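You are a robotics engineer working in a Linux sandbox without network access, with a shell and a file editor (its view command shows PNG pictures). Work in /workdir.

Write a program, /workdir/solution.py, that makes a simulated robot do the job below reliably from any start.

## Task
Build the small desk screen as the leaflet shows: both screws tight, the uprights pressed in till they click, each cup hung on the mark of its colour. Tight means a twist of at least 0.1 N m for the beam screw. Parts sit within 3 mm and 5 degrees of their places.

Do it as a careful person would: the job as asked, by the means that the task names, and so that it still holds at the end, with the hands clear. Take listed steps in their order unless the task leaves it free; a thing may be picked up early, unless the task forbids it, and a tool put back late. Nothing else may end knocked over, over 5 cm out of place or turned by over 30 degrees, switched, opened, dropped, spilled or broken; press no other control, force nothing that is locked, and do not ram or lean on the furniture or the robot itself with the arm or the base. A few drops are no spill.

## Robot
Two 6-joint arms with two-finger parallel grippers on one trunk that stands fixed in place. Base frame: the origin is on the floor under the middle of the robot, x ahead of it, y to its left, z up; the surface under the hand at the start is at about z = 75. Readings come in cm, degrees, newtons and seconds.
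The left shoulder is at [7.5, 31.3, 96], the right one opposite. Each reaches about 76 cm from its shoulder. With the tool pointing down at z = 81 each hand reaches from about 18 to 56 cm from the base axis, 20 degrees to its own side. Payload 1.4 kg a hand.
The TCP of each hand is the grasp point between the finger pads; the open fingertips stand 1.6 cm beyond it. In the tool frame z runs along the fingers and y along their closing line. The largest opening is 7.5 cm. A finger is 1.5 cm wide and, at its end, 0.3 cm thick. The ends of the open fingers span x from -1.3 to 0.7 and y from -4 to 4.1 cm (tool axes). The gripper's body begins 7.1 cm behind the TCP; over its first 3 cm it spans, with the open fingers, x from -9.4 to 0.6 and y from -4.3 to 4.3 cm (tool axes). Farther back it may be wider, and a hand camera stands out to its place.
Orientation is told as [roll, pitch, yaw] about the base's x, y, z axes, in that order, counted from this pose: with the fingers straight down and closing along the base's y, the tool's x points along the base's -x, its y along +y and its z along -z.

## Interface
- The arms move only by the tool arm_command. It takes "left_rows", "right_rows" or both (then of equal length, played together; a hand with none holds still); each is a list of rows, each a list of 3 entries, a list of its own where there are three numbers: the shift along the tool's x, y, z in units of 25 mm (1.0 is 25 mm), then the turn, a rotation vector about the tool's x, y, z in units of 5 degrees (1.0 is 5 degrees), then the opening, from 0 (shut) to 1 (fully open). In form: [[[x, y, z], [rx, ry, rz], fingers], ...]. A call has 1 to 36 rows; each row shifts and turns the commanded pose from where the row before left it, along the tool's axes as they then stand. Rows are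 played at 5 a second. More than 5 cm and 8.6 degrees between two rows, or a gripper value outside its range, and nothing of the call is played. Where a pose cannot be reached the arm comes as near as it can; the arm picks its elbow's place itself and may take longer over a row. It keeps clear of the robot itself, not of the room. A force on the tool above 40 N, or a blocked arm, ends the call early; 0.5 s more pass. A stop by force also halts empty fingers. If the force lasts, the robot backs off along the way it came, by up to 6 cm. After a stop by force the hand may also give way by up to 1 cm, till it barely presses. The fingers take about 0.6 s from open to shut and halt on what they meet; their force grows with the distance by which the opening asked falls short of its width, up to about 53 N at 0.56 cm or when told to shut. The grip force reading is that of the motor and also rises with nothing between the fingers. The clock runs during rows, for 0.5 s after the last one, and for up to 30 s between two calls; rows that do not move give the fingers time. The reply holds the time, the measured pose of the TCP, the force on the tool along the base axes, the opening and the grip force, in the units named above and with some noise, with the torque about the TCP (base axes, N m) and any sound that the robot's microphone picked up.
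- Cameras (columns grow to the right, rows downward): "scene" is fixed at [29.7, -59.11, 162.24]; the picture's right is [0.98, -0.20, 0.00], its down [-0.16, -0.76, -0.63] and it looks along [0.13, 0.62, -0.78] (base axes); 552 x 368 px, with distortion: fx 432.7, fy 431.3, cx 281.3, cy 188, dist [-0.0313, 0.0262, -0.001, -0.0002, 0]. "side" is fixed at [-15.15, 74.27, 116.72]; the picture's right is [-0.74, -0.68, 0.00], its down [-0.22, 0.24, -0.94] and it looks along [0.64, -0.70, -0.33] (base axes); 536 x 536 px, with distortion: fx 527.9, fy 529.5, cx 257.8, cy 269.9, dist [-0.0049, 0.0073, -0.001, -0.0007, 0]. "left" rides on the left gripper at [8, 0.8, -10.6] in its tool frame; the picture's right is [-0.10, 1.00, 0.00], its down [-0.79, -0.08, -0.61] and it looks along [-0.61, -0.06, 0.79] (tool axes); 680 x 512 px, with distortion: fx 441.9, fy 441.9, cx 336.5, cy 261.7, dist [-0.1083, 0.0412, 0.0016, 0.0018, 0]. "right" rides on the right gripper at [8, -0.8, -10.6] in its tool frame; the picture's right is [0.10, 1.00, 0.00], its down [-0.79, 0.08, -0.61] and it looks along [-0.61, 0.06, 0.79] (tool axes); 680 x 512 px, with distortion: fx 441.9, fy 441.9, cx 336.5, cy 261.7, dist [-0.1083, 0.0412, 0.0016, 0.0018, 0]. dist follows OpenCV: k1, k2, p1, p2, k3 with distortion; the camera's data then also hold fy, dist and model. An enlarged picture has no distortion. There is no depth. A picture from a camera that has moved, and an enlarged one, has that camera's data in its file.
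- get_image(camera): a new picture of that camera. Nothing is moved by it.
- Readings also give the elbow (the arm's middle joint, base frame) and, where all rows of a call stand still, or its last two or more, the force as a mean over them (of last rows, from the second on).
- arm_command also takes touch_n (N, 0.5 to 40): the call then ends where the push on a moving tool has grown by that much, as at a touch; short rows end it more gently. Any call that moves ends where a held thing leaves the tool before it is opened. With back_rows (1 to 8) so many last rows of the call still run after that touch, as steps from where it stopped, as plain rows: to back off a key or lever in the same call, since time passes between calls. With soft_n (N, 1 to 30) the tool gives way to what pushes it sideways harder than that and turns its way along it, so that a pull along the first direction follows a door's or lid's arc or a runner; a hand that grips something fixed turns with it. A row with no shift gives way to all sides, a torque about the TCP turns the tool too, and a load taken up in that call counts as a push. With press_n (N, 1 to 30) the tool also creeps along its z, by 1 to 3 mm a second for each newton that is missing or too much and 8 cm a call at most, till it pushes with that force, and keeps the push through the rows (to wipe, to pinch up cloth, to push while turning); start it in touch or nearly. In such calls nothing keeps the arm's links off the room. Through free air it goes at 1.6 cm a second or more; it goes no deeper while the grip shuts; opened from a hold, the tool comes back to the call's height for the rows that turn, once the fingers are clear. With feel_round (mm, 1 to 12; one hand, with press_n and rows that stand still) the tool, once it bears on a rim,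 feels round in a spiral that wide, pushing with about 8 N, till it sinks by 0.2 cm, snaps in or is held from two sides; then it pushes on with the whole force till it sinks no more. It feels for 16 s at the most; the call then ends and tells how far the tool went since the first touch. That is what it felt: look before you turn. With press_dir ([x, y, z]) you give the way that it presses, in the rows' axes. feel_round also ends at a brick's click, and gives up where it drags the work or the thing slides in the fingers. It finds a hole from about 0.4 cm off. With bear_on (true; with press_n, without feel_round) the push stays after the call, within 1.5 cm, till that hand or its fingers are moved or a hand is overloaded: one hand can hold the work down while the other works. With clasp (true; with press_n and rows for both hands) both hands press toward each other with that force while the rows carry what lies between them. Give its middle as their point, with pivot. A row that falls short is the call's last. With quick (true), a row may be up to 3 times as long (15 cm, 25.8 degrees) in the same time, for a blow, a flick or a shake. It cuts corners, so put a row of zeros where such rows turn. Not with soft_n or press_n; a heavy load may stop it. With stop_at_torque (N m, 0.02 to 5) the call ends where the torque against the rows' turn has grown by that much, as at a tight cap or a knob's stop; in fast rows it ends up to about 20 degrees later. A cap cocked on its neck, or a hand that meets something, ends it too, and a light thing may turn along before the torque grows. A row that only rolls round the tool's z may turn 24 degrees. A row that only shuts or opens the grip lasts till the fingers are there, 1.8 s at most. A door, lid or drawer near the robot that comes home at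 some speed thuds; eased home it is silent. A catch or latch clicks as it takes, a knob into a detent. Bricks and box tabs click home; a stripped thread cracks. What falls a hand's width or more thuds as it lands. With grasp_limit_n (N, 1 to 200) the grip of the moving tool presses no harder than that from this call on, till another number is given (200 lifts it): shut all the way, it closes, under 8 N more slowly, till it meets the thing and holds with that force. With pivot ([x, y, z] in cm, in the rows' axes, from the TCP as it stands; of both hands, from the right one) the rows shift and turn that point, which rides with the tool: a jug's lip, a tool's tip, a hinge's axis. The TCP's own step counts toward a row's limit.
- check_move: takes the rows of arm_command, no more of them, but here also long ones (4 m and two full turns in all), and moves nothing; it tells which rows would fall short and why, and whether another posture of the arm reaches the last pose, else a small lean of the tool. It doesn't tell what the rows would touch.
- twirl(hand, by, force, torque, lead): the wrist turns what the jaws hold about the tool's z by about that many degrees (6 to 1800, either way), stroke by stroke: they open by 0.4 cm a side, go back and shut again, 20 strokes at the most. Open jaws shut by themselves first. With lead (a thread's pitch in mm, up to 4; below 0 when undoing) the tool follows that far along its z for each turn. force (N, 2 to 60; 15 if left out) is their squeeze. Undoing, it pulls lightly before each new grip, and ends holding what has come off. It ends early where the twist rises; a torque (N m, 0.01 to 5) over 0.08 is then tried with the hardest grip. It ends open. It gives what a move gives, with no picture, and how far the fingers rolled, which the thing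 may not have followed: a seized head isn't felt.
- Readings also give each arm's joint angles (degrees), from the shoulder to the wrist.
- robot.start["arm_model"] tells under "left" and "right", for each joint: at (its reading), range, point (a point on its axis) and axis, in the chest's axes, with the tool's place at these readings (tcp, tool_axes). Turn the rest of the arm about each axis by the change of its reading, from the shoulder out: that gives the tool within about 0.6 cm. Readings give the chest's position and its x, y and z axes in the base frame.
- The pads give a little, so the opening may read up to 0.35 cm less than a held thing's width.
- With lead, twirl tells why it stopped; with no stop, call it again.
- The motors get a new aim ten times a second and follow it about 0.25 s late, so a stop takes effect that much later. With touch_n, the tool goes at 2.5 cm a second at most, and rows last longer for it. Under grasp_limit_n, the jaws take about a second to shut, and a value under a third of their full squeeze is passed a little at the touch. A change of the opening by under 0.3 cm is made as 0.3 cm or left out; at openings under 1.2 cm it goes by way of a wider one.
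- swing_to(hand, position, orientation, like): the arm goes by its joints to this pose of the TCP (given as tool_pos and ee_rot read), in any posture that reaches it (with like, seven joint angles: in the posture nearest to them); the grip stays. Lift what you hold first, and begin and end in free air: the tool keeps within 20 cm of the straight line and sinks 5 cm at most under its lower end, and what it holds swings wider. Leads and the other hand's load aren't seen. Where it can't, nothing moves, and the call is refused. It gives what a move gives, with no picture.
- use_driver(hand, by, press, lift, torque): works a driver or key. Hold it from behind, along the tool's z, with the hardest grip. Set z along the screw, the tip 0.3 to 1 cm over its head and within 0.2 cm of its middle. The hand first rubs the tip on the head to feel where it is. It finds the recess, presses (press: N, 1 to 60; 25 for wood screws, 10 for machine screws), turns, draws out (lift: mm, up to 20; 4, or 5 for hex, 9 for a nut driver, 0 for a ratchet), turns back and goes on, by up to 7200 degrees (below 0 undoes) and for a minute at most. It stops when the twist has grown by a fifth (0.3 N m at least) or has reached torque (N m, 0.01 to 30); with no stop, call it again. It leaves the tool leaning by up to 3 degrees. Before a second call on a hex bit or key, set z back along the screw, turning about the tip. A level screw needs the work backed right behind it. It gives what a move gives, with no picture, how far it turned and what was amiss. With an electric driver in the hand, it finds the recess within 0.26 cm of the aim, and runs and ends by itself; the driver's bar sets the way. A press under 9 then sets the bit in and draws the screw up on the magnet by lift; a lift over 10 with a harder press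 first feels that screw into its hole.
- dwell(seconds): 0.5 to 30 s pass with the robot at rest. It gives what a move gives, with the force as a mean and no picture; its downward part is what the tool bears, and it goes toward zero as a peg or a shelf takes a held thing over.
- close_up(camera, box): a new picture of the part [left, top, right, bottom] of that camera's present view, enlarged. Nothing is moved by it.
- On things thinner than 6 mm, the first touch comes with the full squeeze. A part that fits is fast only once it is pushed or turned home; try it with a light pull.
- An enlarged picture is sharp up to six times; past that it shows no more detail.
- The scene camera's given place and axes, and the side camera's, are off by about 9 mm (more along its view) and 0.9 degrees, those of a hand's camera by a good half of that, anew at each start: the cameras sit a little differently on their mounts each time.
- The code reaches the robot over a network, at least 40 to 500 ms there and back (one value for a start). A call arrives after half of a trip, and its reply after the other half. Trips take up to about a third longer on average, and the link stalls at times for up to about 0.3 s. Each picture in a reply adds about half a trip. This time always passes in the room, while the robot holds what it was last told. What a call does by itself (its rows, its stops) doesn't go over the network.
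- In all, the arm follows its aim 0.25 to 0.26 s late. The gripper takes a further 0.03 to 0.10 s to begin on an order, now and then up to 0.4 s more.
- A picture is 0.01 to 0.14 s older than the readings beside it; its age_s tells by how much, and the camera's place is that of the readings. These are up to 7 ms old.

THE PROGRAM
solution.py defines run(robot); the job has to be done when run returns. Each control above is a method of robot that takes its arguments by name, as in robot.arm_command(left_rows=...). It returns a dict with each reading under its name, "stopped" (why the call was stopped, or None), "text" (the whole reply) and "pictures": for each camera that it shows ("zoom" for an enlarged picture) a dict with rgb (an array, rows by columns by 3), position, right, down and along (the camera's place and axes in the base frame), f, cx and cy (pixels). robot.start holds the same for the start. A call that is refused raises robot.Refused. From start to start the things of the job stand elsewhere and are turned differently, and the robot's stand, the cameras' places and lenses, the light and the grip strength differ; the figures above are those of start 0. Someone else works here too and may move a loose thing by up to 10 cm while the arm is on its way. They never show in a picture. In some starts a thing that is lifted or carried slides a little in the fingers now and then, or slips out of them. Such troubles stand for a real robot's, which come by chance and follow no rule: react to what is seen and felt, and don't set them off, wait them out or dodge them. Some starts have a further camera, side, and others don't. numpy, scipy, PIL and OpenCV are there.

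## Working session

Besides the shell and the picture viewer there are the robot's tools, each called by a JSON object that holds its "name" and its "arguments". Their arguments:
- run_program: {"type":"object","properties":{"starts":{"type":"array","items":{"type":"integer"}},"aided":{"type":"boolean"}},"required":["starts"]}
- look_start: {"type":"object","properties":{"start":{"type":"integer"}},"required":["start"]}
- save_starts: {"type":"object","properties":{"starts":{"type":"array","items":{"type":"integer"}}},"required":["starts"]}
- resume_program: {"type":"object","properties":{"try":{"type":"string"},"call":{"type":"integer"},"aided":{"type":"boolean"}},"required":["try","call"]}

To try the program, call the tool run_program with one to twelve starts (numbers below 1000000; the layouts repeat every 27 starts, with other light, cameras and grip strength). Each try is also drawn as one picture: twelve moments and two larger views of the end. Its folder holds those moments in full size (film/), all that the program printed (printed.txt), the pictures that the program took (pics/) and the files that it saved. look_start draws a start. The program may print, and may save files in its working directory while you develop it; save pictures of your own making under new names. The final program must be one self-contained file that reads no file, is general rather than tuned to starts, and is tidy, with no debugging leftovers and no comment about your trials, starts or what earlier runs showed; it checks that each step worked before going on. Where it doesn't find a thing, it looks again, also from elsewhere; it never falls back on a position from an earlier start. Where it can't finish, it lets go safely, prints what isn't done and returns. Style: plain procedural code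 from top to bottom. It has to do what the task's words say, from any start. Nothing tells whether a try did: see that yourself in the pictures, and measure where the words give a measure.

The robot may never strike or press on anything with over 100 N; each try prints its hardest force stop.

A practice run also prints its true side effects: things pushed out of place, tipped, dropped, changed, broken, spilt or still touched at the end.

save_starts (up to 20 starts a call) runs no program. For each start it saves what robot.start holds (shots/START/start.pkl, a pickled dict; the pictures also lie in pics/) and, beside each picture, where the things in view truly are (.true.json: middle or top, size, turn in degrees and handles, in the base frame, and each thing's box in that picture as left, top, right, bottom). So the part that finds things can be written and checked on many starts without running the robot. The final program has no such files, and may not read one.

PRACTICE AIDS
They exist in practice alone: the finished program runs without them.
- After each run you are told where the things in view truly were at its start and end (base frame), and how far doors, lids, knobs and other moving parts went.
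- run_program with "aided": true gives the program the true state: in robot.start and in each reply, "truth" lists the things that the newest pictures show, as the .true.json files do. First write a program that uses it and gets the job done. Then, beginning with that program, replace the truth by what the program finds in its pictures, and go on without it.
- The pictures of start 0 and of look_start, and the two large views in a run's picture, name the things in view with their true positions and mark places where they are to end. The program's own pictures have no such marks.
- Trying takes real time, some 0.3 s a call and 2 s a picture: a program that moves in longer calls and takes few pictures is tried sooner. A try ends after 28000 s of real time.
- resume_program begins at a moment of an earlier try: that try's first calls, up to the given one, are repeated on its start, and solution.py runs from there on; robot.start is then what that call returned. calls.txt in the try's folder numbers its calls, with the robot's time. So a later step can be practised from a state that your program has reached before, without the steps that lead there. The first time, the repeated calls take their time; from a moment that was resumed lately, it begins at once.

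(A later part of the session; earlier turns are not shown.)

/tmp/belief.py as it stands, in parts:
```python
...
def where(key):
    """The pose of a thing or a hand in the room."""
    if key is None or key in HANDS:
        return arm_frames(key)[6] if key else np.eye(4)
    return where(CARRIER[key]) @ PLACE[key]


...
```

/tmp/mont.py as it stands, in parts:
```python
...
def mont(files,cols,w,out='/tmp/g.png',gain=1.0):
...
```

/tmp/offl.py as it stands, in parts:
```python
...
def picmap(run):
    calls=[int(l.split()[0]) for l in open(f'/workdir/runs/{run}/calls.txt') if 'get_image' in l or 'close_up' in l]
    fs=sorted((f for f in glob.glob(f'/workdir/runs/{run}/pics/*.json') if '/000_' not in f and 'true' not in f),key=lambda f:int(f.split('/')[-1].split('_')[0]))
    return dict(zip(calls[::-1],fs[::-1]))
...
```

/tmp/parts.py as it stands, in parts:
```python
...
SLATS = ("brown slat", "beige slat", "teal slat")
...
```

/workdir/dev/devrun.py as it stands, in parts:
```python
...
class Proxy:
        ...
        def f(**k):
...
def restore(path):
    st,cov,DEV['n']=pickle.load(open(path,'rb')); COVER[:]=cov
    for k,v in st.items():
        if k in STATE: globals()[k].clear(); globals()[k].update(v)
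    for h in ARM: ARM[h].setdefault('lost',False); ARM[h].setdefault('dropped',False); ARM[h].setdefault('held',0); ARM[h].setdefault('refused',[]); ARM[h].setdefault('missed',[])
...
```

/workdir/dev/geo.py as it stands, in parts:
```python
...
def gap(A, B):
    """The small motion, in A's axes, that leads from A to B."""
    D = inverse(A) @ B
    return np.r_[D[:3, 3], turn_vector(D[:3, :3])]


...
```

```bash
cd /workdir/runs; grep -n -i "stop\|force\|refus" 055_start97/calls.txt 055_start103/calls.txt 055_start101/calls.txt | head; ls 055_start97/film; awk '{print $4}' 055_start97/calls.txt | sort | uniq -c
```

```text
00_0s.png
01_94s.png
02_166s.png
03_332s.png
04_526s.png
05_915s.png
06_1131s.png
07_1547s.png
08_1908s.png
09_2607s.png
10_3047s.png
11_3522s.png
   1360 arm_command
    311 close_up
    422 get_image
    214 swing_to
```

View /workdir/runs/055_start97/film.png

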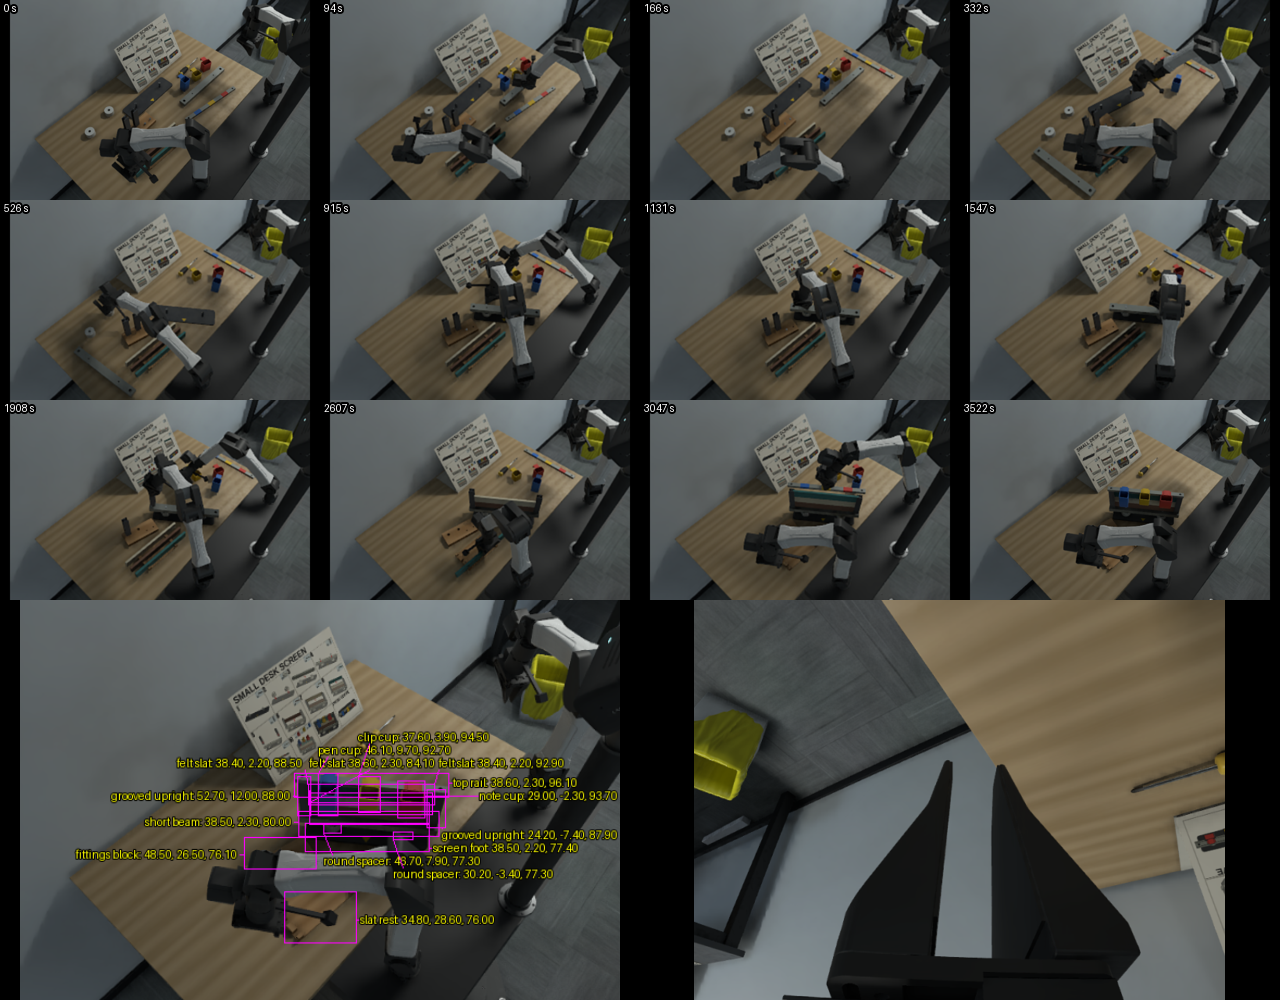

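```bash
cd /workdir/dev; python3 - <<'EOF'
from offl import *
m=picmap('055_start97')
T={int(l.split()[0]):float(l.split()[1]) for l in open('/workdir/runs/055_start97/calls.txt')}
fs=[(T[n],m[n][:-4]+'png') for n in sorted(m) if 300<T[n]<560 and 'zoom' not in m[n]]
print([(t,f.split('/')[-1]) for t,f in fs])
mont.mont([f for t,f in fs][:30],6,300)
EOF
```

```text
[(302.0, '160_right.png'), (314.9, '171_right.png'), (317.5, '173_right.png'), (320.2, '175_right.png'), (322.9, '177_right.png'), (325.3, '179_right.png'), (331.7, '184_right.png'), (339.7, '187_right.png'), (342.8, '189_right.png'), (351.9, '196_right.png'), (354.4, '198_right.png'), (357.2, '200_right.png'), (359.8, '202_right.png'), (362.6, '204_right.png'), (365.0, '206_right.png'), (371.4, '211_right.png'), (381.2, '214_right.png'), (384.3, '216_right.png'), (396.4, '226_right.png'), (399.2, '228_right.png'), (402.0, '230_right.png'), (404.3, '232_right.png'), (410.7, '236_right.png'), (416.9, '240_right.png'), (420.0, '242_right.png'), (429.7, '249_right.png'), (432.5, '251_right.png'), (435.2, '253_right.png'), (438.0, '255_right.png'), (444.6, '260_right.png'), (451.9, '263_left.png'), (459.1, '266_right.png'), (471.1, '271_left.png'), (476.6, '274_right.png'), (480.5, '277_right.png'), (484.8, '280_right.png'), (492.0, '285_right.png'), (500.4, '289_right.png'), (520.9, '295_left.png'), (523.7, '297_left.png'), (543.1, '313_left.png')]
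```

View /tmp/g.png

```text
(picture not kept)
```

```bash
cd /workdir; sed -n 2056,2167p solution.py
```

```text
# ---------------------------------------------------------------- bringing the foot within reach
# Pulled by one stud, the foot trails like a cart whose axle lies TRAIL behind that stud.

TRAIL = 18.0
SITE, SITE_ROOM = np.array([39.5, 1.0, -145.0]), np.array([2.5, 3.0, 14.0])
IN_THE_WAY = ["rail", "beam"] + list(CUPS)
SCREEN = [box((-21, -8, 0), (21, 8, 1)), box((-21, -3, 0), (21, 3, 22))]


def trailing_places(foot, tracks):
    """The foot's places (x, y, yaw) as its stud follows each of the tracks."""
    axle, places = apply(foot, (STUD - TRAIL, 0, 0))[:2], []
    for stud in np.moveaxis(tracks, -2, 0):
        along = unit(stud - axle)
        axle = stud - TRAIL * along
        places.append(np.concatenate([stud - STUD * along, np.degrees(np.arctan2(along[..., 1:], along[..., :1]))], -1))
    return np.stack(places, -2)


def plan_haul(skip):
    """Places through which the foot can be pulled to the building site, clear of the things that stay."""
    foot = where("foot")
    start, part = stud_of(foot)[:2], np.linspace(0, 1, 25)[1:, None]
    ends = stud_of(flat_poses(SITE))[:2] + RANDOM.normal(size=(1500, 1, 2)) * 3.5
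    bends = RANDOM.normal(size=(1500, 1, 2)) * np.linalg.norm(ends - start, axis=-1, keepdims=True) / 6
    places = trailing_places(foot, start + (ends - start) * part + 4 * part * (1 - part) * bends)
    cost = (((places[:, -1] - SITE) / SITE_ROOM) ** 2).sum(1) + (bends[:, 0] ** 2).sum(1) / 20
    places, cost = places[np.argsort(cost)[:200]], np.sort(cost)[:200]
    rim = [(x, y, 0.5) for x in np.linspace(-17, 17, 12) for y in (-5, 5)] + [(x, y, 0.5) for x in (-19, 19) for y in (-2, 2)]
    poses = shift(z=TABLE) @ flat_poses(places[:, 1::2])
    points = np.array(rim) @ poses[..., :3, :3].swapaxes(-1, -2) + poses[..., None, :3, 3]
    nearest = np.min([thing_distance(points, *group).min(-1) for group in surroundings("right", skip + ["foot", "table", "leaflet", "screwdriver"])], 0)
    cost += 3 * np.maximum(2.5 - nearest.min(1), 0) ** 2 + 10 * np.maximum(1.2 - nearest.min(1), 0) + np.maximum(4 - nearest[:, -1], 0) ** 2
    cost += np.maximum(21 - points[:, -1, :24, 0].min(1), 0) ** 2
    return shift(z=TABLE) @ flat_poses(places[cost.argmin()])


def swept_space(poses, tool):
    """Spheres that the foot and the hand on its stud pass through."""
    centres, radii = body_spheres(arm_frames("right", reading_for("right", poses @ tool)[0]), 2)
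    plate = np.vstack([apply(T, [(x, y, 1) for x in range(-18, 19, 3) for y in (-3, 3)]) for T in poses])
    low = centres[..., 2] - radii < TABLE + 12
    return np.vstack([plate, centres[low]]), np.r_[np.full(len(plate), 2.5), (radii + 0 * low)[low]]


def is_in_the_way(name, swept):
    """Whether a part lies among the swept spheres, or has slipped onto another thing and leans on it."""
    leans = tilt_of(where(name)) > 2 and things_near(name, where(name), 0.3)
    return leans or sphere_distance(apply(where(name), outer_points(name)), *swept).min() < 1.2


def clear_the_way(robot):
    """Set aside the parts that lie where the foot has to pass; one that slips is taken up again before the next."""
    poses = np.vstack([where("foot")[None], plan_haul(IN_THE_WAY)])
    swept = swept_space(poses, choose_grasp("right", "foot", poses[-1:], (0, 0), IN_THE_WAY)["tool"])
    for name, _ in product(2 * IN_THE_WAY, range(3)):
        if name in PLACE and is_in_the_way(name, swept):
            place, worth = choose_stopover(name, lying_ways(name)[:1], poses[-1] @ SEATS[name], (3, FINE_BEND), swept, [(poses[-1], SCREEN)])
            if worth > HOPELESS or place is not None and has_fallen(name):
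                move_part(robot, name, place)


def stud_of(foot):
    return foot[..., :3, 3] + STUD * foot[..., :3, 0]


def trail_to(stud):
    """The foot's pose once its stud has been pulled straight to this point."""
    track = np.linspace(stud_of(where("foot")), stud, 5)[1:, :2]
    return shift(z=TABLE) @ flat_poses(trailing_places(where("foot"), track)[-1])


def drag_foot(robot, poses):
    """Pull the foot through these poses with the hand that grips its stud, pushing as hard as it takes."""
    tool, force = inverse(where("foot")) @ where("right"), 9.0
    for _ in range(10):
        stud = stud_of(where("foot"))
        ahead = np.linalg.norm(stud_of(poses) - stud, axis=1)
        if ahead[-1] < 1 or ahead.argmin() == len(poses) - 1 or ARM["right"]["width"] < 0.8 or ARM["right"]["lost"]:
            break
        goal = trail_to(stud_of(poses[np.flatnonzero(ahead < max(3.5, ahead.min() + 1)).max()]))
        heading = unit(stud_of(goal) - stud)
        glide(robot, "right", goal @ tool, 0.7, force * heading)
        reached = stud_of(where("right") @ inverse(tool))
        force = min(force + 1.5 * (stud_of(goal) - reached) @ heading, 22)
        PLACE["foot"] = trail_to(reached)
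        loosen_flat("foot", 0.8, 3)
        loosen(("right", "slack"), [0.2, 0.2, 0.2, 0.6, 0.6, 0.3])
        look(robot, "right", ["foot"])


def haul_foot(robot):
    """Pull the foot by its right stud, a stretch at a time, to where both hands can work on it."""
    for _ in range(10):
        poses = plan_haul([])
        lengths = np.linalg.norm(stud_of(poses) - stud_of(where("foot")), axis=1)
        if lengths[-1] < 2:
            return True
        poses = poses[lengths < 0.01 + lengths[-1] / np.ceil(lengths[-1] / 13)]
        grasp = choose_grasp("right", "foot", shift(-5) @ poses[-1:], (0, 0))
        if reach_for(robot, "foot", grasp):
            if grip(robot, "foot", grasp):
                drag_foot(robot, poses)
            let_go(robot, "right", "foot", None)
            loosen_flat("foot", 0.5, 2)
            if not is_there(robot, "right", "foot"):
                relocate(robot, "foot")
        if "foot" not in PLACE:
            break
    return False
```

```bash
cd /workdir/dev; python3 - <<'EOF'
import mont
d='/workdir/runs/055_start97/'
mont.mont([d+'film/00_0s.png',d+'film/03_332s.png',d+'film/04_526s.png',d+'pics/214_right.png',d+'pics/236_right.png',d+'pics/263_left.png',d+'pics/271_left.png',d+'film/05_915s.png',d+'film/09_2607s.png'],3,600)
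EOF
```

```text
(no output)
```

View /tmp/g.png

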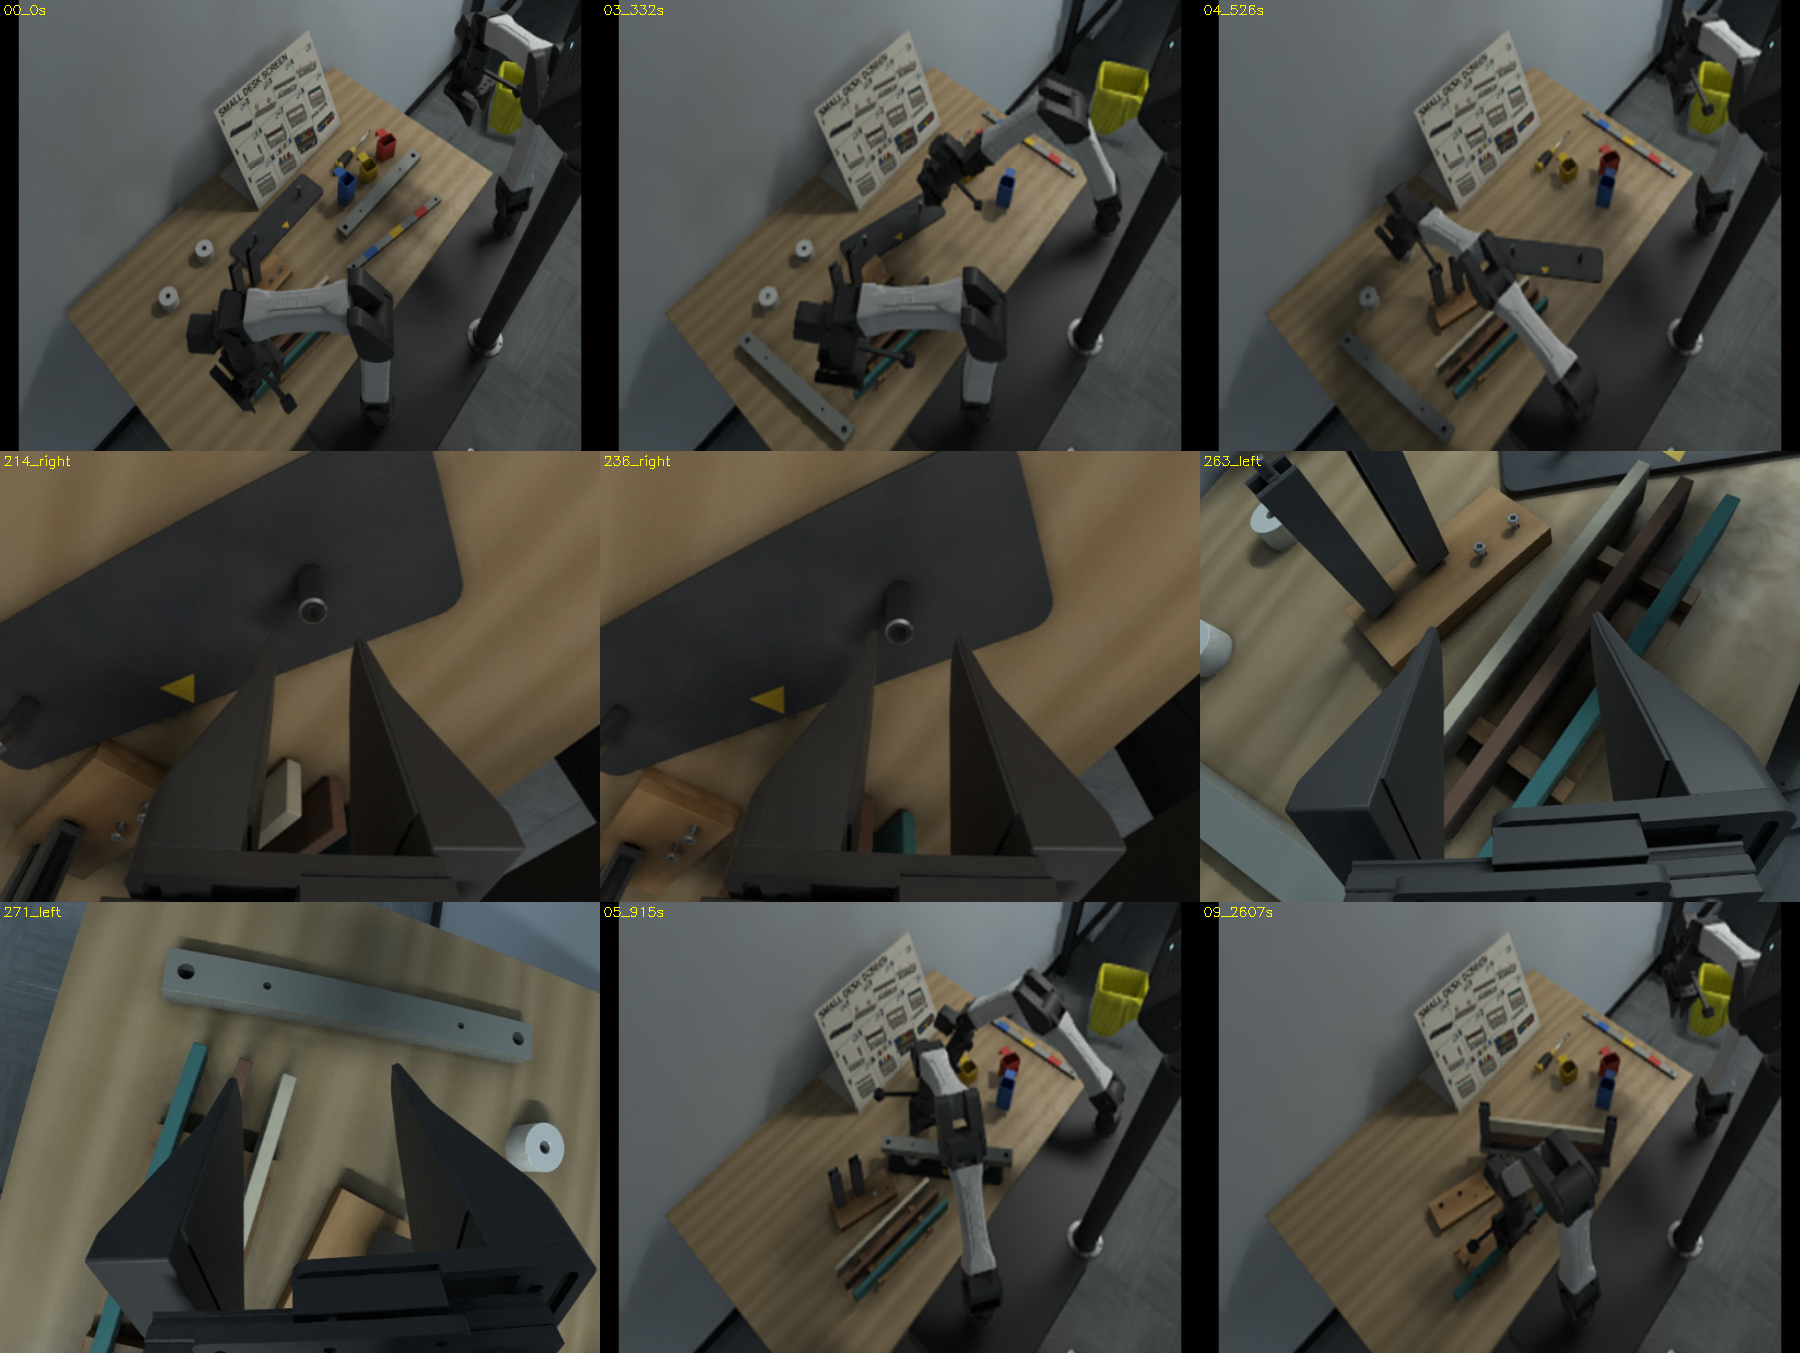

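```bash
cd /workdir/runs; ls 054_start25/pics | grep -c true; ls -d 04[2-4]_* 054_* | wc -l; cd /workdir/dev; python3 - <<'EOF'
from offl import *
import os
for d in sorted(glob.glob('/workdir/runs/04[0-4]_*')+glob.glob('/workdir/runs/054_*')):
    if not (os.path.exists(d+'/cp_survey.pkl') and os.path.exists(d+'/cp_done_screw 1.pkl')): continue
    restore(d+'/cp_survey.pkl'); a=where('block'); f=where('foot'); s={n:where(n) for n in SLATS}
    restore(d+'/cp_done_screw 1.pkl'); b=where('block')
    g=gap(a,b); st=int(d.split('start')[1])
    ds=max(np.linalg.norm(gap(s[n],where(n))[:2]) for n in SLATS)
    print(d.split('/')[-1],'layout',st%27,'block',a[:2,3],'foot',f[:2,3],'moved %.1f cm %.0f deg; slats %.1f'%(np.linalg.norm(g[:2]),g[5],ds), '<<<' if np.linalg.norm(g[:2])>0.6 else '')
EOF
```

```text
0
48
040_start13 layout 13 block [51.17 38.25] foot [61.78  6.63] moved 0.1 cm 0 deg; slats 0.1 
040_start19 layout 19 block [51.32 34.36] foot [61.57  5.97] moved 0.2 cm 0 deg; slats 0.2 
040_start27 layout 0 block [51.46 35.29] foot [61.46  6.77] moved 0.2 cm 0 deg; slats 0.2 
040_start28 layout 1 block [51.19 28.84] foot [62.24  6.47] moved 1.9 cm -9 deg; slats 0.1 <<<
040_start30 layout 3 block [50.51 33.76] foot [62.44  7.41] moved 0.3 cm 0 deg; slats 0.3 
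040_start33 layout 6 block [50.43 38.26] foot [61.63  7.57] moved 0.6 cm 0 deg; slats 0.6 
040_start35 layout 8 block [50.59 35.6 ] foot [61.56  6.39] moved 0.3 cm 0 deg; slats 0.3 
040_start36 layout 9 block [49.67 29.76] foot [60.92  8.16] moved 1.9 cm -10 deg; slats 0.1 <<<
040_start37 layout 10 block [51.17 35.47] foot [62.31 11.57] moved 0.7 cm -4 deg; slats 0.2 <<<
040_start38 layout 11 block [50.56 34.25] foot [61.74  6.71] moved 0.2 cm 0 deg; slats 0.2 
040_start39 layout 12 block [50.57 33.23] foot [61.85  5.58] moved 0.1 cm 0 deg; slats 0.1 
040_start7 layout 7 block [49.12 35.08] foot [60.63  7.31] moved 0.3 cm 0 deg; slats 0.3 
042_start40 layout 13 block [51.26 39.23] foot [62.43  7.77] moved 0.3 cm -0 deg; slats 0.1 
042_start41 layout 14 block [51.01 34.41] foot [61.94  8.73] moved 0.1 cm 0 deg; slats 0.1 
042_start42 layout 15 block [49.65 27.89] foot [60.97  7.27] moved 2.4 cm -12 deg; slats 0.1 <<<
042_start43 layout 16 block [51.19 25.16] foot [61.99  6.51] moved 2.9 cm -15 deg; slats 0.1 <<<
042_start44 layout 17 block [50.93 34.56] foot [61.08  5.97] moved 0.3 cm -0 deg; slats 0.3 
042_start45 layout 18 block [51.54 37.71] foot [61.97  7.05] moved 0.0 cm 0 deg; slats 0.0 
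042_start46 layout 19 block [50.87 34.47] foot [61.2   6.12] moved 0.0 cm 0 deg; slats 0.0 
042_start54 layout 0 block [51.26 35.34] foot [61.25  6.83] moved 0.1 cm -0 deg; slats 0.1 
042_start55 layout 1 block [50.69 29.21] foot [61.86  6.92] moved 0.4 cm -1 deg; slats 0.2 
042_start56 layout 2 block [50.7  34.13] foot [61.33  7.44] moved 0.1 cm 0 deg; slats 0.1 
042_start57 layout 3 block [50.23 33.66] foot [62.18  7.28] moved 0.3 cm -0 deg; slats 0.2 
042_start58 layout 4 block [50.3  32.63] foot [61.46  6.14] moved 0.1 cm 0 deg; slats 0.1 
043_start59 layout 5 block [50.51 29.63] foot [62.09  7.12] moved 0.8 cm -4 deg; slats 0.2 <<<
043_start60 layout 6 block [50.64 38.12] foot [61.86  7.38] moved 0.1 cm 0 deg; slats 0.1 
043_start61 layout 7 block [49.24 35.03] foot [60.78  7.25] moved 0.3 cm 0 deg; slats 0.3 
043_start62 layout 8 block [50.01 35.61] foot [61.03  6.46] moved 0.1 cm 0 deg; slats 0.0 
043_start63 layout 9 block [49.8  29.44] foot [60.95  7.82] moved 0.6 cm -1 deg; slats 0.4 
043_start64 layout 10 block [50.46 35.23] foot [61.54 11.32] moved 0.6 cm -3 deg; slats 0.1 <<<
043_start65 layout 11 block [50.73 34.5 ] foot [61.97  6.97] moved 0.1 cm -0 deg; slats 0.1 
043_start66 layout 12 block [50.77 33.24] foot [62.06  5.55] moved 0.1 cm 0 deg; slats 0.0 
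043_start67 layout 13 block [51.13 38.92] foot [62.06  7.39] moved 0.1 cm 0 deg; slats 0.1 
043_start68 layout 14 block [51.27 34.35] foot [62.24  8.67] moved 0.1 cm 0 deg; slats 0.1 
043_start69 layout 15 block [50.21 27.95] foot [61.54  7.35] moved 2.1 cm -11 deg; slats 0.0 <<<
043_start70 layout 16 block [51.31 24.89] foot [62.1   6.25] moved 3.5 cm -20 deg; slats 0.3 <<<
044_start71 layout 17 block [50.39 34.8 ] foot [60.64  6.27] moved 0.2 cm -0 deg; slats 0.2 
044_start72 layout 18 block [51.37 37.68] foot [61.76  7.03] moved 0.1 cm -0 deg; slats 0.1 
044_start73 layout 19 block [51.13 34.56] foot [61.49  6.2 ] moved 0.2 cm 0 deg; slats 0.1 
044_start81 layout 0 block [52.05 34.99] foot [61.9   6.44] moved 0.2 cm 0 deg; slats 0.2 
044_start82 layout 1 block [50.45 29.02] foot [61.59  6.72] moved 0.5 cm -3 deg; slats 0.1 
044_start83 layout 2 block [50.19 34.23] foot [60.86  7.52] moved 0.1 cm -1 deg; slats 0.0 
044_start84 layout 3 block [50.3  33.43] foot [62.02  6.99] moved 0.2 cm 0 deg; slats 0.2 
044_start85 layout 4 block [50.33 32.66] foot [61.51  6.18] moved 0.3 cm -0 deg; slats 0.3 
044_start86 layout 5 block [50.34 29.55] foot [61.84  6.98] moved 1.6 cm -7 deg; slats 0.1 <<<
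044_start87 layout 6 block [50.4  38.19] foot [61.73  7.5 ] moved 0.1 cm 0 deg; slats 0.1 
044_start88 layout 7 block [48.78 35.12] foot [60.42  7.35] moved 0.2 cm -0 deg; slats 0.3 
044_start89 layout 8 block [49.95 35.61] foot [61.    6.45] moved 0.1 cm 0 deg; slats 0.1 
054_start1001 layout 2 block [50.03 34.05] foot [60.62  7.34] moved 0.1 cm 0 deg; slats 0.1 
054_start1006 layout 7 block [49.39 35.08] foot [60.85  7.26] moved 0.2 cm 0 deg; slats 0.2 
054_start1013 layout 14 block [50.82 34.42] foot [61.81  8.75] moved 0.1 cm -0 deg; slats 0.1 
054_start1025 layout 26 block [51.33 35.76] foot [61.24  6.92] moved 0.0 cm -0 deg; slats 0.1 
054_start1026 layout 0 block [51.99 34.97] foot [61.92  6.4 ] moved 0.1 cm 0 deg; slats 0.0 
054_start1030 layout 4 block [49.95 32.65] foot [61.05  6.11] moved 0.2 cm 0 deg; slats 0.2 
054_start1035 layout 9 block [49.4  29.82] foot [60.66  8.26] moved 1.2 cm -6 deg; slats 0.3 <<<
054_start1045 layout 19 block [50.92 34.61] foot [61.24  6.24] moved 0.1 cm 0 deg; slats 0.1 
054_start1050 layout 24 block [49.17 36.31] foot [61.1   7.48] moved 0.1 cm -0 deg; slats 0.1 
054_start1054 layout 1 block [50.64 28.8 ] foot [61.64  6.42] moved 1.5 cm -6 deg; slats 0.2 <<<
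054_start25 layout 25 block [50.48 36.18] foot [61.33  7.13] moved 0.2 cm 0 deg; slats 0.2 
054_start91 layout 10 block [50.9  35.24] foot [62.04 11.35] moved 0.1 cm -0 deg; slats 0.0 
```

```bash
cd /workdir/dev; cat haul.py | grep -n "dbg"; grep -n "DRAG\|HAUL\|drag" /workdir/runs/043_start70/trace.txt | cut -c1-250 | head -40; grep -n "^def surroundings" -A8 /workdir/solution.py; sed -n 531,541p /workdir/solution.py; sed -n 606,615p /workdir/solution.py
```

```text
36:    trace("  haul plan", places[cost.argmin(), -1], cost.min(), nearest[cost.argmin()].min())  #dbg
63:            checkpoint("parked_" + name)  #dbg
93:        trace("  haul", where("foot")[:2, 3], yaw_of(where("foot")), "force", force, "slip", gap(where("foot") @ tool, where("right")), ARM["right"]["width"])  #dbg
1260:def surroundings(hand, skip=()):
1261-    """What a hand has to keep clear of, as (pose, solids)."""
1262-    groups = [(np.eye(4), [solid]) for key, solid in FURNITURE.items() if key not in skip]
1263-    groups += [group for key, group in FIXTURES.items() if key not in skip]
1264-    return groups + [(where(name), SHAPES[name]["solids"]) for name in PLACE if name not in skip and not (hand and CARRIER[name] == hand)]
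1265-
1266-
1267-def clearance(hand, reads, width, groups, load=None, others=None):
1268-    """For each set of readings, how near the arm and its load (points in the tool's axes) come to anything, its own links included."""
def foot_shape():
    mark = [(-1.3, -2.69, 0.8), (1.3, -2.69, 0.8), (0, -4.62, 0.8)]
    edges = [rounded_rim((-17, 17), (-5, 5), 1.56, 0.8, Z, 0.13), rounded_rim((-17, 17), (-5, 5), 1.56, 0, -Z, 0.13, 0.3)]
    edges += [line(mark[i], mark[i - 1]) for i in range(3)]
    for x in (-STUD, STUD):
        edges += [rod(x, 0, 0.6, 0.8, 4.6, 0.5), ring((x, 0, 4.79), 0.6, radius=0.16), ring((x, 0, 4.79), 0.29, hole=True)]
    patches = [patch("dark", (-16, -4, 0.8), (16, 4, 0.8)), patch("yellow", (-0.3, -3.7, 0.8), (0.3, -3.0, 0.8), 0.2)]
    return shape([box((-17, -5, 0), (17, 5, 0.8))] + [drum(x, 0, 0.6, 0, 4.8) for x in (-STUD, STUD)], edges, patches)


def spacer_shape():
def block_shape():
    low, high = (-9.26, -4.02, 0), (9.26, 4.02, 2.2)
    return shape([box(low, high)], [block_edges(low, high, 0.05, 0.4)], [patch("wood", (1.5, -3.5, 2.2), (8.8, 3.5, 2.2))], 180)


SHAPES = {"foot": foot_shape(), "beam": beam_shape(), "rail": rail_shape(), "block": block_shape(),
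          "pen": cup_shape("pen", "blue"), "clip": cup_shape("clip", "yellow"), "note": cup_shape("note", "red"),
          "teal slat": slat_shape("teal"), "brown slat": slat_shape("brown"), "beige slat": slat_shape("beige"),
          "upright 1": upright_shape(), "upright 2": upright_shape(), "spacer 1": spacer_shape(), "spacer 2": spacer_shape(),
          "screw 1": screw_shape(), "screw 2": screw_shape()}
```

```bash
cd /workdir/runs; for r in 043_start70 042_start43 042_start42 054_start1035; do echo $r; grep "haul" $r/trace.txt | cut -c1-100 | grep -v CHECK | head -32; done
```

```text
043_start70
  haul plan [39.42 -1.08 -159.49] 1.97 2.13
  haul plan [40.55 -1.71 -157.28] 2.01 2.22
  haul [61.10 6.04] -92.29 force 10.30 slip [0.07 -0.04 -0.06 3.85 -3.13 4.10] 1.17
  haul [60.12 5.95] -94.96 force 11.22 slip [0.10 -0.02 -0.10 4.24 -2.13 4.69] 1.17
  haul [58.56 5.82] -99.40 force 12.23 slip [0.14 -0.01 -0.10 5.20 -2.90 5.66] 1.19
  haul [57.54 5.71] -102.30 force 12.93 slip [0.14 -0.05 -0.12 2.89 -2.17 3.19] 1.17
  haul [55.83 5.41] -107.03 force 13.53 slip [0.20 -0.02 -0.16 3.39 -2.51 3.79] 1.19
  haul plan [37.70 -0.77 -149.94] 40.63 -0.29
  haul [54.84 5.84] -109.68 force 11.14 slip [0.03 -0.03 0.01 3.27 -3.26 7.94] 1.17
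  haul [53.82 6.48] -113.31 force 11.88 slip [0.11 -0.03 -0.00 2.34 -2.33 5.29] 1.19
  haul [52.68 6.93] -117.60 force 12.49 slip [0.18 -0.05 -0.00 1.21 -2.42 3.79] 1.17
  haul [51.57 7.14] -121.12 force 13.40 slip [0.25 -0.05 0.00 0.93 -3.31 3.59] 1.19
  haul [50.32 6.97] -123.84 force 14.47 slip [0.42 -0.04 -0.02 0.94 -3.64 3.99] 1.19
  haul [48.61 6.57] -126.64 force 15.10 slip [0.64 -0.03 -0.04 0.52 -3.35 3.50] 1.19
  haul [48.58 6.61] -126.64 force 15.76 slip [0.65 -0.05 -0.05 0.38 -3.11 2.62] 1.17
  haul [48.56 6.62] -126.66 force 16.33 slip [0.64 -0.05 -0.05 0.31 -2.95 2.30] 1.17
  haul [48.51 6.64] -126.68 force 16.88 slip [0.64 -0.05 -0.05 0.28 -2.86 2.20] 1.17
  haul [48.49 6.62] -126.73 force 17.35 slip [0.65 -0.05 -0.06 0.23 -2.71 1.98] 1.17
  haul plan [38.81 -1.00 -142.36] 48.36 -0.51
  haul [47.81 5.31] -127.69 force 11.23 slip [-0.13 -0.02 0.13 3.34 1.02 -0.74] 1.25
  haul [45.90 4.07] -128.56 force 12.48 slip [-0.23 -0.02 0.20 2.66 0.41 0.22] 1.21
  haul [44.42 2.98] -129.25 force 13.32 slip [-0.28 -0.01 0.26 2.05 0.19 0.12] 1.19
  haul plan [38.14 -0.04 -144.34] 50.89 -0.51
  haul [43.15 3.13] -130.85 force 11.97 slip [0.15 -0.03 0.10 2.27 -4.13 3.08] 1.21
  haul [41.68 2.39] -133.55 force 14.17 slip [0.14 -0.06 0.16 1.30 -4.07 1.21] 1.21
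  haul [39.80 1.34] -137.07 force 15.29 slip [0.21 -0.06 0.22 0.66 -3.25 0.69] 1.19
  haul [37.93 1.04] -140.83 force 15.46 slip [0.28 -0.06 0.20 0.30 -1.79 0.65] 1.19
  haul plan [37.73 1.38 -144.42] 48.96 -0.11
042_start43
  haul plan [40.39 -0.54 -158.34] 1.71 2.13
  haul plan [39.42 -1.27 -159.40] 1.85 2.24
  haul [61.11 6.48] -92.44 force 10.17 slip [0.14 0.01 0.01 4.35 -2.71 5.09] 1.18
  haul [60.04 6.37] -95.51 force 10.92 slip [0.18 0.01 -0.04 3.93 -1.97 4.72] 1.18
  haul [58.41 6.15] -100.24 force 11.86 slip [0.24 0.03 -0.04 5.01 -3.09 5.74] 1.18
  haul [57.30 6.06] -103.39 force 12.21 slip [0.27 0.01 -0.10 2.74 -2.03 3.42] 1.18
  haul [55.47 5.72] -108.60 force 12.53 slip [0.31 0.01 -0.10 2.98 -2.26 3.66] 1.18
  haul plan [39.26 0.07 -146.48] 43.34 -0.33
  haul [54.11 6.21] -111.31 force 9.73 slip [0.15 0.00 0.03 2.25 -0.99 6.43] 1.18
  haul [52.69 6.43] -116.38 force 10.81 slip [0.22 0.02 0.06 2.62 -0.97 6.86] 1.19
  haul [51.17 6.73] -122.40 force 11.39 slip [0.35 0.02 0.08 2.24 -0.72 5.66] 1.19
  haul [49.76 7.20] -127.58 force 11.46 slip [0.44 0.01 0.08 1.34 -1.36 4.46] 1.18
  haul [49.57 7.29] -127.87 force 12.77 slip [0.47 0.01 0.09 1.07 -2.68 4.07] 1.18
  haul [49.51 7.37] -127.64 force 14.07 slip [0.47 0.00 0.09 1.09 -2.67 4.03] 1.18
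  haul [49.32 7.29] -128.53 force 14.86 slip [0.47 -0.01 0.08 0.72 -1.87 2.68] 1.18
  haul [49.30 7.28] -128.54 force 15.60 slip [0.47 -0.01 0.08 0.73 -1.85 2.65] 1.18
  haul [49.30 7.29] -128.54 force 16.34 slip [0.47 -0.01 0.08 0.73 -1.84 2.65] 1.18
  haul [49.30 7.28] -128.55 force 17.05 slip [0.47 -0.01 0.08 0.73 -1.86 2.65] 1.18
  haul plan [38.65 0.12 -149.97] 45.79 -0.50
  haul [48.88 6.14] -129.49 force 11.41 slip [-0.06 -0.04 0.11 3.45 0.49 -2.97] 1.25
  haul [47.65 4.50] -130.01 force 12.62 slip [-0.10 -0.04 0.16 2.17 0.32 -1.81] 1.20
  haul [45.98 3.26] -130.57 force 14.31 slip [-0.20 -0.02 0.27 2.85 0.65 0.37] 1.22
  haul [45.18 2.63] -130.96 force 14.44 slip [-0.23 -0.04 0.29 0.83 -0.18 0.01] 1.18
  haul plan [38.89 0.30 -148.60] 46.65 -0.50
  haul [44.11 2.70] -131.77 force 12.58 slip [0.06 0.01 0.12 2.72 -5.06 1.25] 1.22
  haul [43.16 2.10] -133.25 force 15.36 slip [0.08 -0.00 0.13 1.68 -5.19 0.89] 1.19
  haul [41.52 1.06] -136.13 force 16.73 slip [0.09 -0.02 0.21 0.76 -3.57 0.64] 1.18
  haul [39.08 1.19] -141.14 force 16.80 slip [0.21 0.01 0.19 0.75 -1.56 1.85] 1.19
  haul plan [38.34 1.83 -147.85] 29.56 0.50
042_start42
  haul plan [39.34 0.24 -153.19] 0.69 2.69
  haul plan [39.75 0.89 -153.28] 0.59 2.59
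  haul [60.05 7.84] -92.42 force 10.18 slip [0.01 -0.01 -0.03 3.58 -2.17 4.59] 1.18
  haul [58.44 7.95] -97.28 force 11.05 slip [0.12 0.02 -0.08 4.95 -1.69 6.65] 1.18
  haul [56.75 8.26] -102.30 force 11.58 slip [0.23 0.03 -0.14 4.75 -1.35 6.52] 1.18
  haul [55.21 8.44] -107.28 force 12.03 slip [0.31 0.05 -0.18 4.21 -1.71 5.59] 1.19
  haul plan [38.50 0.86 -144.37] 19.98 0.51
  haul [54.31 8.49] -110.15 force 10.38 slip [0.21 0.00 0.03 2.61 -1.84 7.01] 1.18
  haul [53.10 8.69] -114.04 force 11.08 slip [0.25 -0.02 0.03 1.62 -1.09 5.15] 1.18
  haul [51.68 8.86] -119.24 force 12.00 slip [0.36 -0.01 0.06 1.60 -1.54 5.33] 1.18
  haul [50.29 9.25] -123.58 force 13.00 slip [0.48 0.00 0.07 1.43 -2.89 5.03] 1.18
  haul [49.75 9.25] -124.69 force 14.74 slip [0.50 -0.01 0.07 1.16 -3.49 4.62] 1.18
  haul [49.69 9.25] -124.54 force 16.51 slip [0.51 -0.01 0.06 1.12 -3.46 4.46] 1.18
  haul [49.39 9.02] -125.64 force 18.19 slip [0.52 -0.03 0.07 0.55 -2.22 3.00] 1.18
  haul [49.24 9.00] -125.56 force 18.72 slip [0.51 -0.03 0.05 0.46 -1.86 2.70] 1.18
  haul [49.20 9.05] -125.33 force 19.49 slip [0.52 -0.03 0.05 0.45 -1.85 2.68] 1.18
  haul [49.17 9.05] -125.35 force 20.21 slip [0.52 -0.03 0.05 0.42 -1.83 2.55] 1.18
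  haul plan [38.82 0.76 -142.26] 44.33 -0.50
  haul [48.24 7.96] -126.75 force 11.52 slip [-0.08 0.02 0.05 3.66 1.85 0.14] 1.26
  haul [46.81 6.75] -127.76 force 12.96 slip [-0.15 0.00 0.12 2.73 0.90 -0.03] 1.22
  haul [45.22 5.78] -128.73 force 14.22 slip [-0.23 -0.00 0.18 2.47 0.60 0.03] 1.21
  haul [44.57 5.11] -129.32 force 14.93 slip [-0.24 -0.01 0.20 1.99 0.11 -0.38] 1.19
  haul plan [38.20 0.68 -142.65] 44.64 -0.50
  haul [43.76 3.62] -128.46 force 11.08 slip [0.16 -0.09 0.22 -3.54 -1.44 0.34] 1.26
  haul [42.30 2.27] -128.41 force 12.69 slip [0.26 -0.05 0.27 -2.61 -2.07 3.37] 1.22
  haul [40.34 1.91] -128.99 force 13.60 slip [0.44 -0.01 0.29 -2.08 -2.32 5.24] 1.21
  haul [38.41 1.76] -131.62 force 14.04 slip [0.68 0.03 0.29 -1.39 -2.44 5.10] 1.18
  haul [38.03 1.85] -132.88 force 14.34 slip [0.72 -0.00 0.30 -0.80 -1.99 2.62] 1.18
  haul plan [37.15 1.66 -138.78] 8.21 1.46
054_start1035
  haul plan [40.99 -1.68 -157.08] 2.71 2.12
  haul plan [41.03 -0.56 -158.10] 2.50 2.09
  haul [59.98 8.02] -93.04 force 11.43 slip [0.24 -0.02 -0.11 3.13 -4.90 3.59] 1.18
  haul [58.93 7.47] -96.05 force 12.99 slip [0.25 -0.02 -0.14 2.57 -3.54 2.96] 1.18
  haul [58.07 6.82] -98.04 force 14.01 slip [0.27 -0.03 -0.16 1.89 -2.79 2.28] 1.18
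  haul [56.32 6.45] -100.92 force 14.80 slip [0.39 -0.09 -0.22 2.54 -2.90 3.13] 1.18
  haul [55.64 5.80] -101.89 force 15.82 slip [0.40 -0.03 -0.21 1.87 -2.94 2.06] 1.18
  haul [55.55 5.70] -101.99 force 16.79 slip [0.38 -0.05 -0.20 1.18 -2.50 1.41] 1.18
  haul [55.50 5.63] -102.25 force 17.48 slip [0.38 -0.06 -0.20 0.97 -2.08 1.13] 1.18
  haul [55.45 5.63] -102.30 force 18.11 slip [0.38 -0.06 -0.19 0.89 -1.95 1.07] 1.18
  haul [55.42 5.63] -102.36 force 18.78 slip [0.37 -0.07 -0.18 0.81 -1.86 1.02] 1.18
  haul plan [39.55 -1.66 -152.97] 6.58 1.20
  haul [55.28 6.13] -101.51 force 12.86 slip [0.18 -0.00 0.01 1.56 -6.53 7.07] 1.18
  haul [54.78 5.91] -102.49 force 15.61 slip [0.19 -0.01 0.01 1.34 -5.07 6.20] 1.18
  haul [53.30 5.25] -105.23 force 16.96 slip [0.29 0.00 0.01 1.24 -3.24 5.69] 1.20
  haul [52.17 4.70] -106.94 force 17.73 slip [0.40 -0.00 0.04 1.06 -2.99 4.66] 1.18
  haul [51.15 4.29] -108.53 force 18.23 slip [0.46 -0.01 0.07 0.82 -2.38 4.04] 1.18
  haul [49.03 3.66] -111.73 force 18.00 slip [0.58 0.01 0.11 1.23 -2.02 4.12] 1.18
  haul [47.42 3.05] -113.74 force 17.80 slip [0.63 -0.00 0.10 0.74 -1.72 3.42] 1.18
  haul plan [39.64 0.77 -151.07] 5.67 1.20
  haul [46.22 2.61] -116.88 force 11.04 slip [0.12 0.13 0.09 3.27 0.52 3.75] 1.25
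  haul [44.72 2.16] -120.72 force 12.10 slip [0.14 0.11 0.10 2.25 0.09 1.92] 1.22
  haul [42.57 1.57] -125.14 force 13.05 slip [0.12 0.10 0.18 2.07 -0.15 1.77] 1.23
  haul [40.39 1.39] -130.05 force 13.47 slip [0.04 0.09 0.22 1.25 0.01 1.84] 1.22
  haul [38.17 2.24] -136.45 force 13.31 slip [-0.13 0.08 0.22 -0.16 1.26 3.27] 1.20
  haul plan [37.57 2.04 -139.56] 0.92 3.33
```

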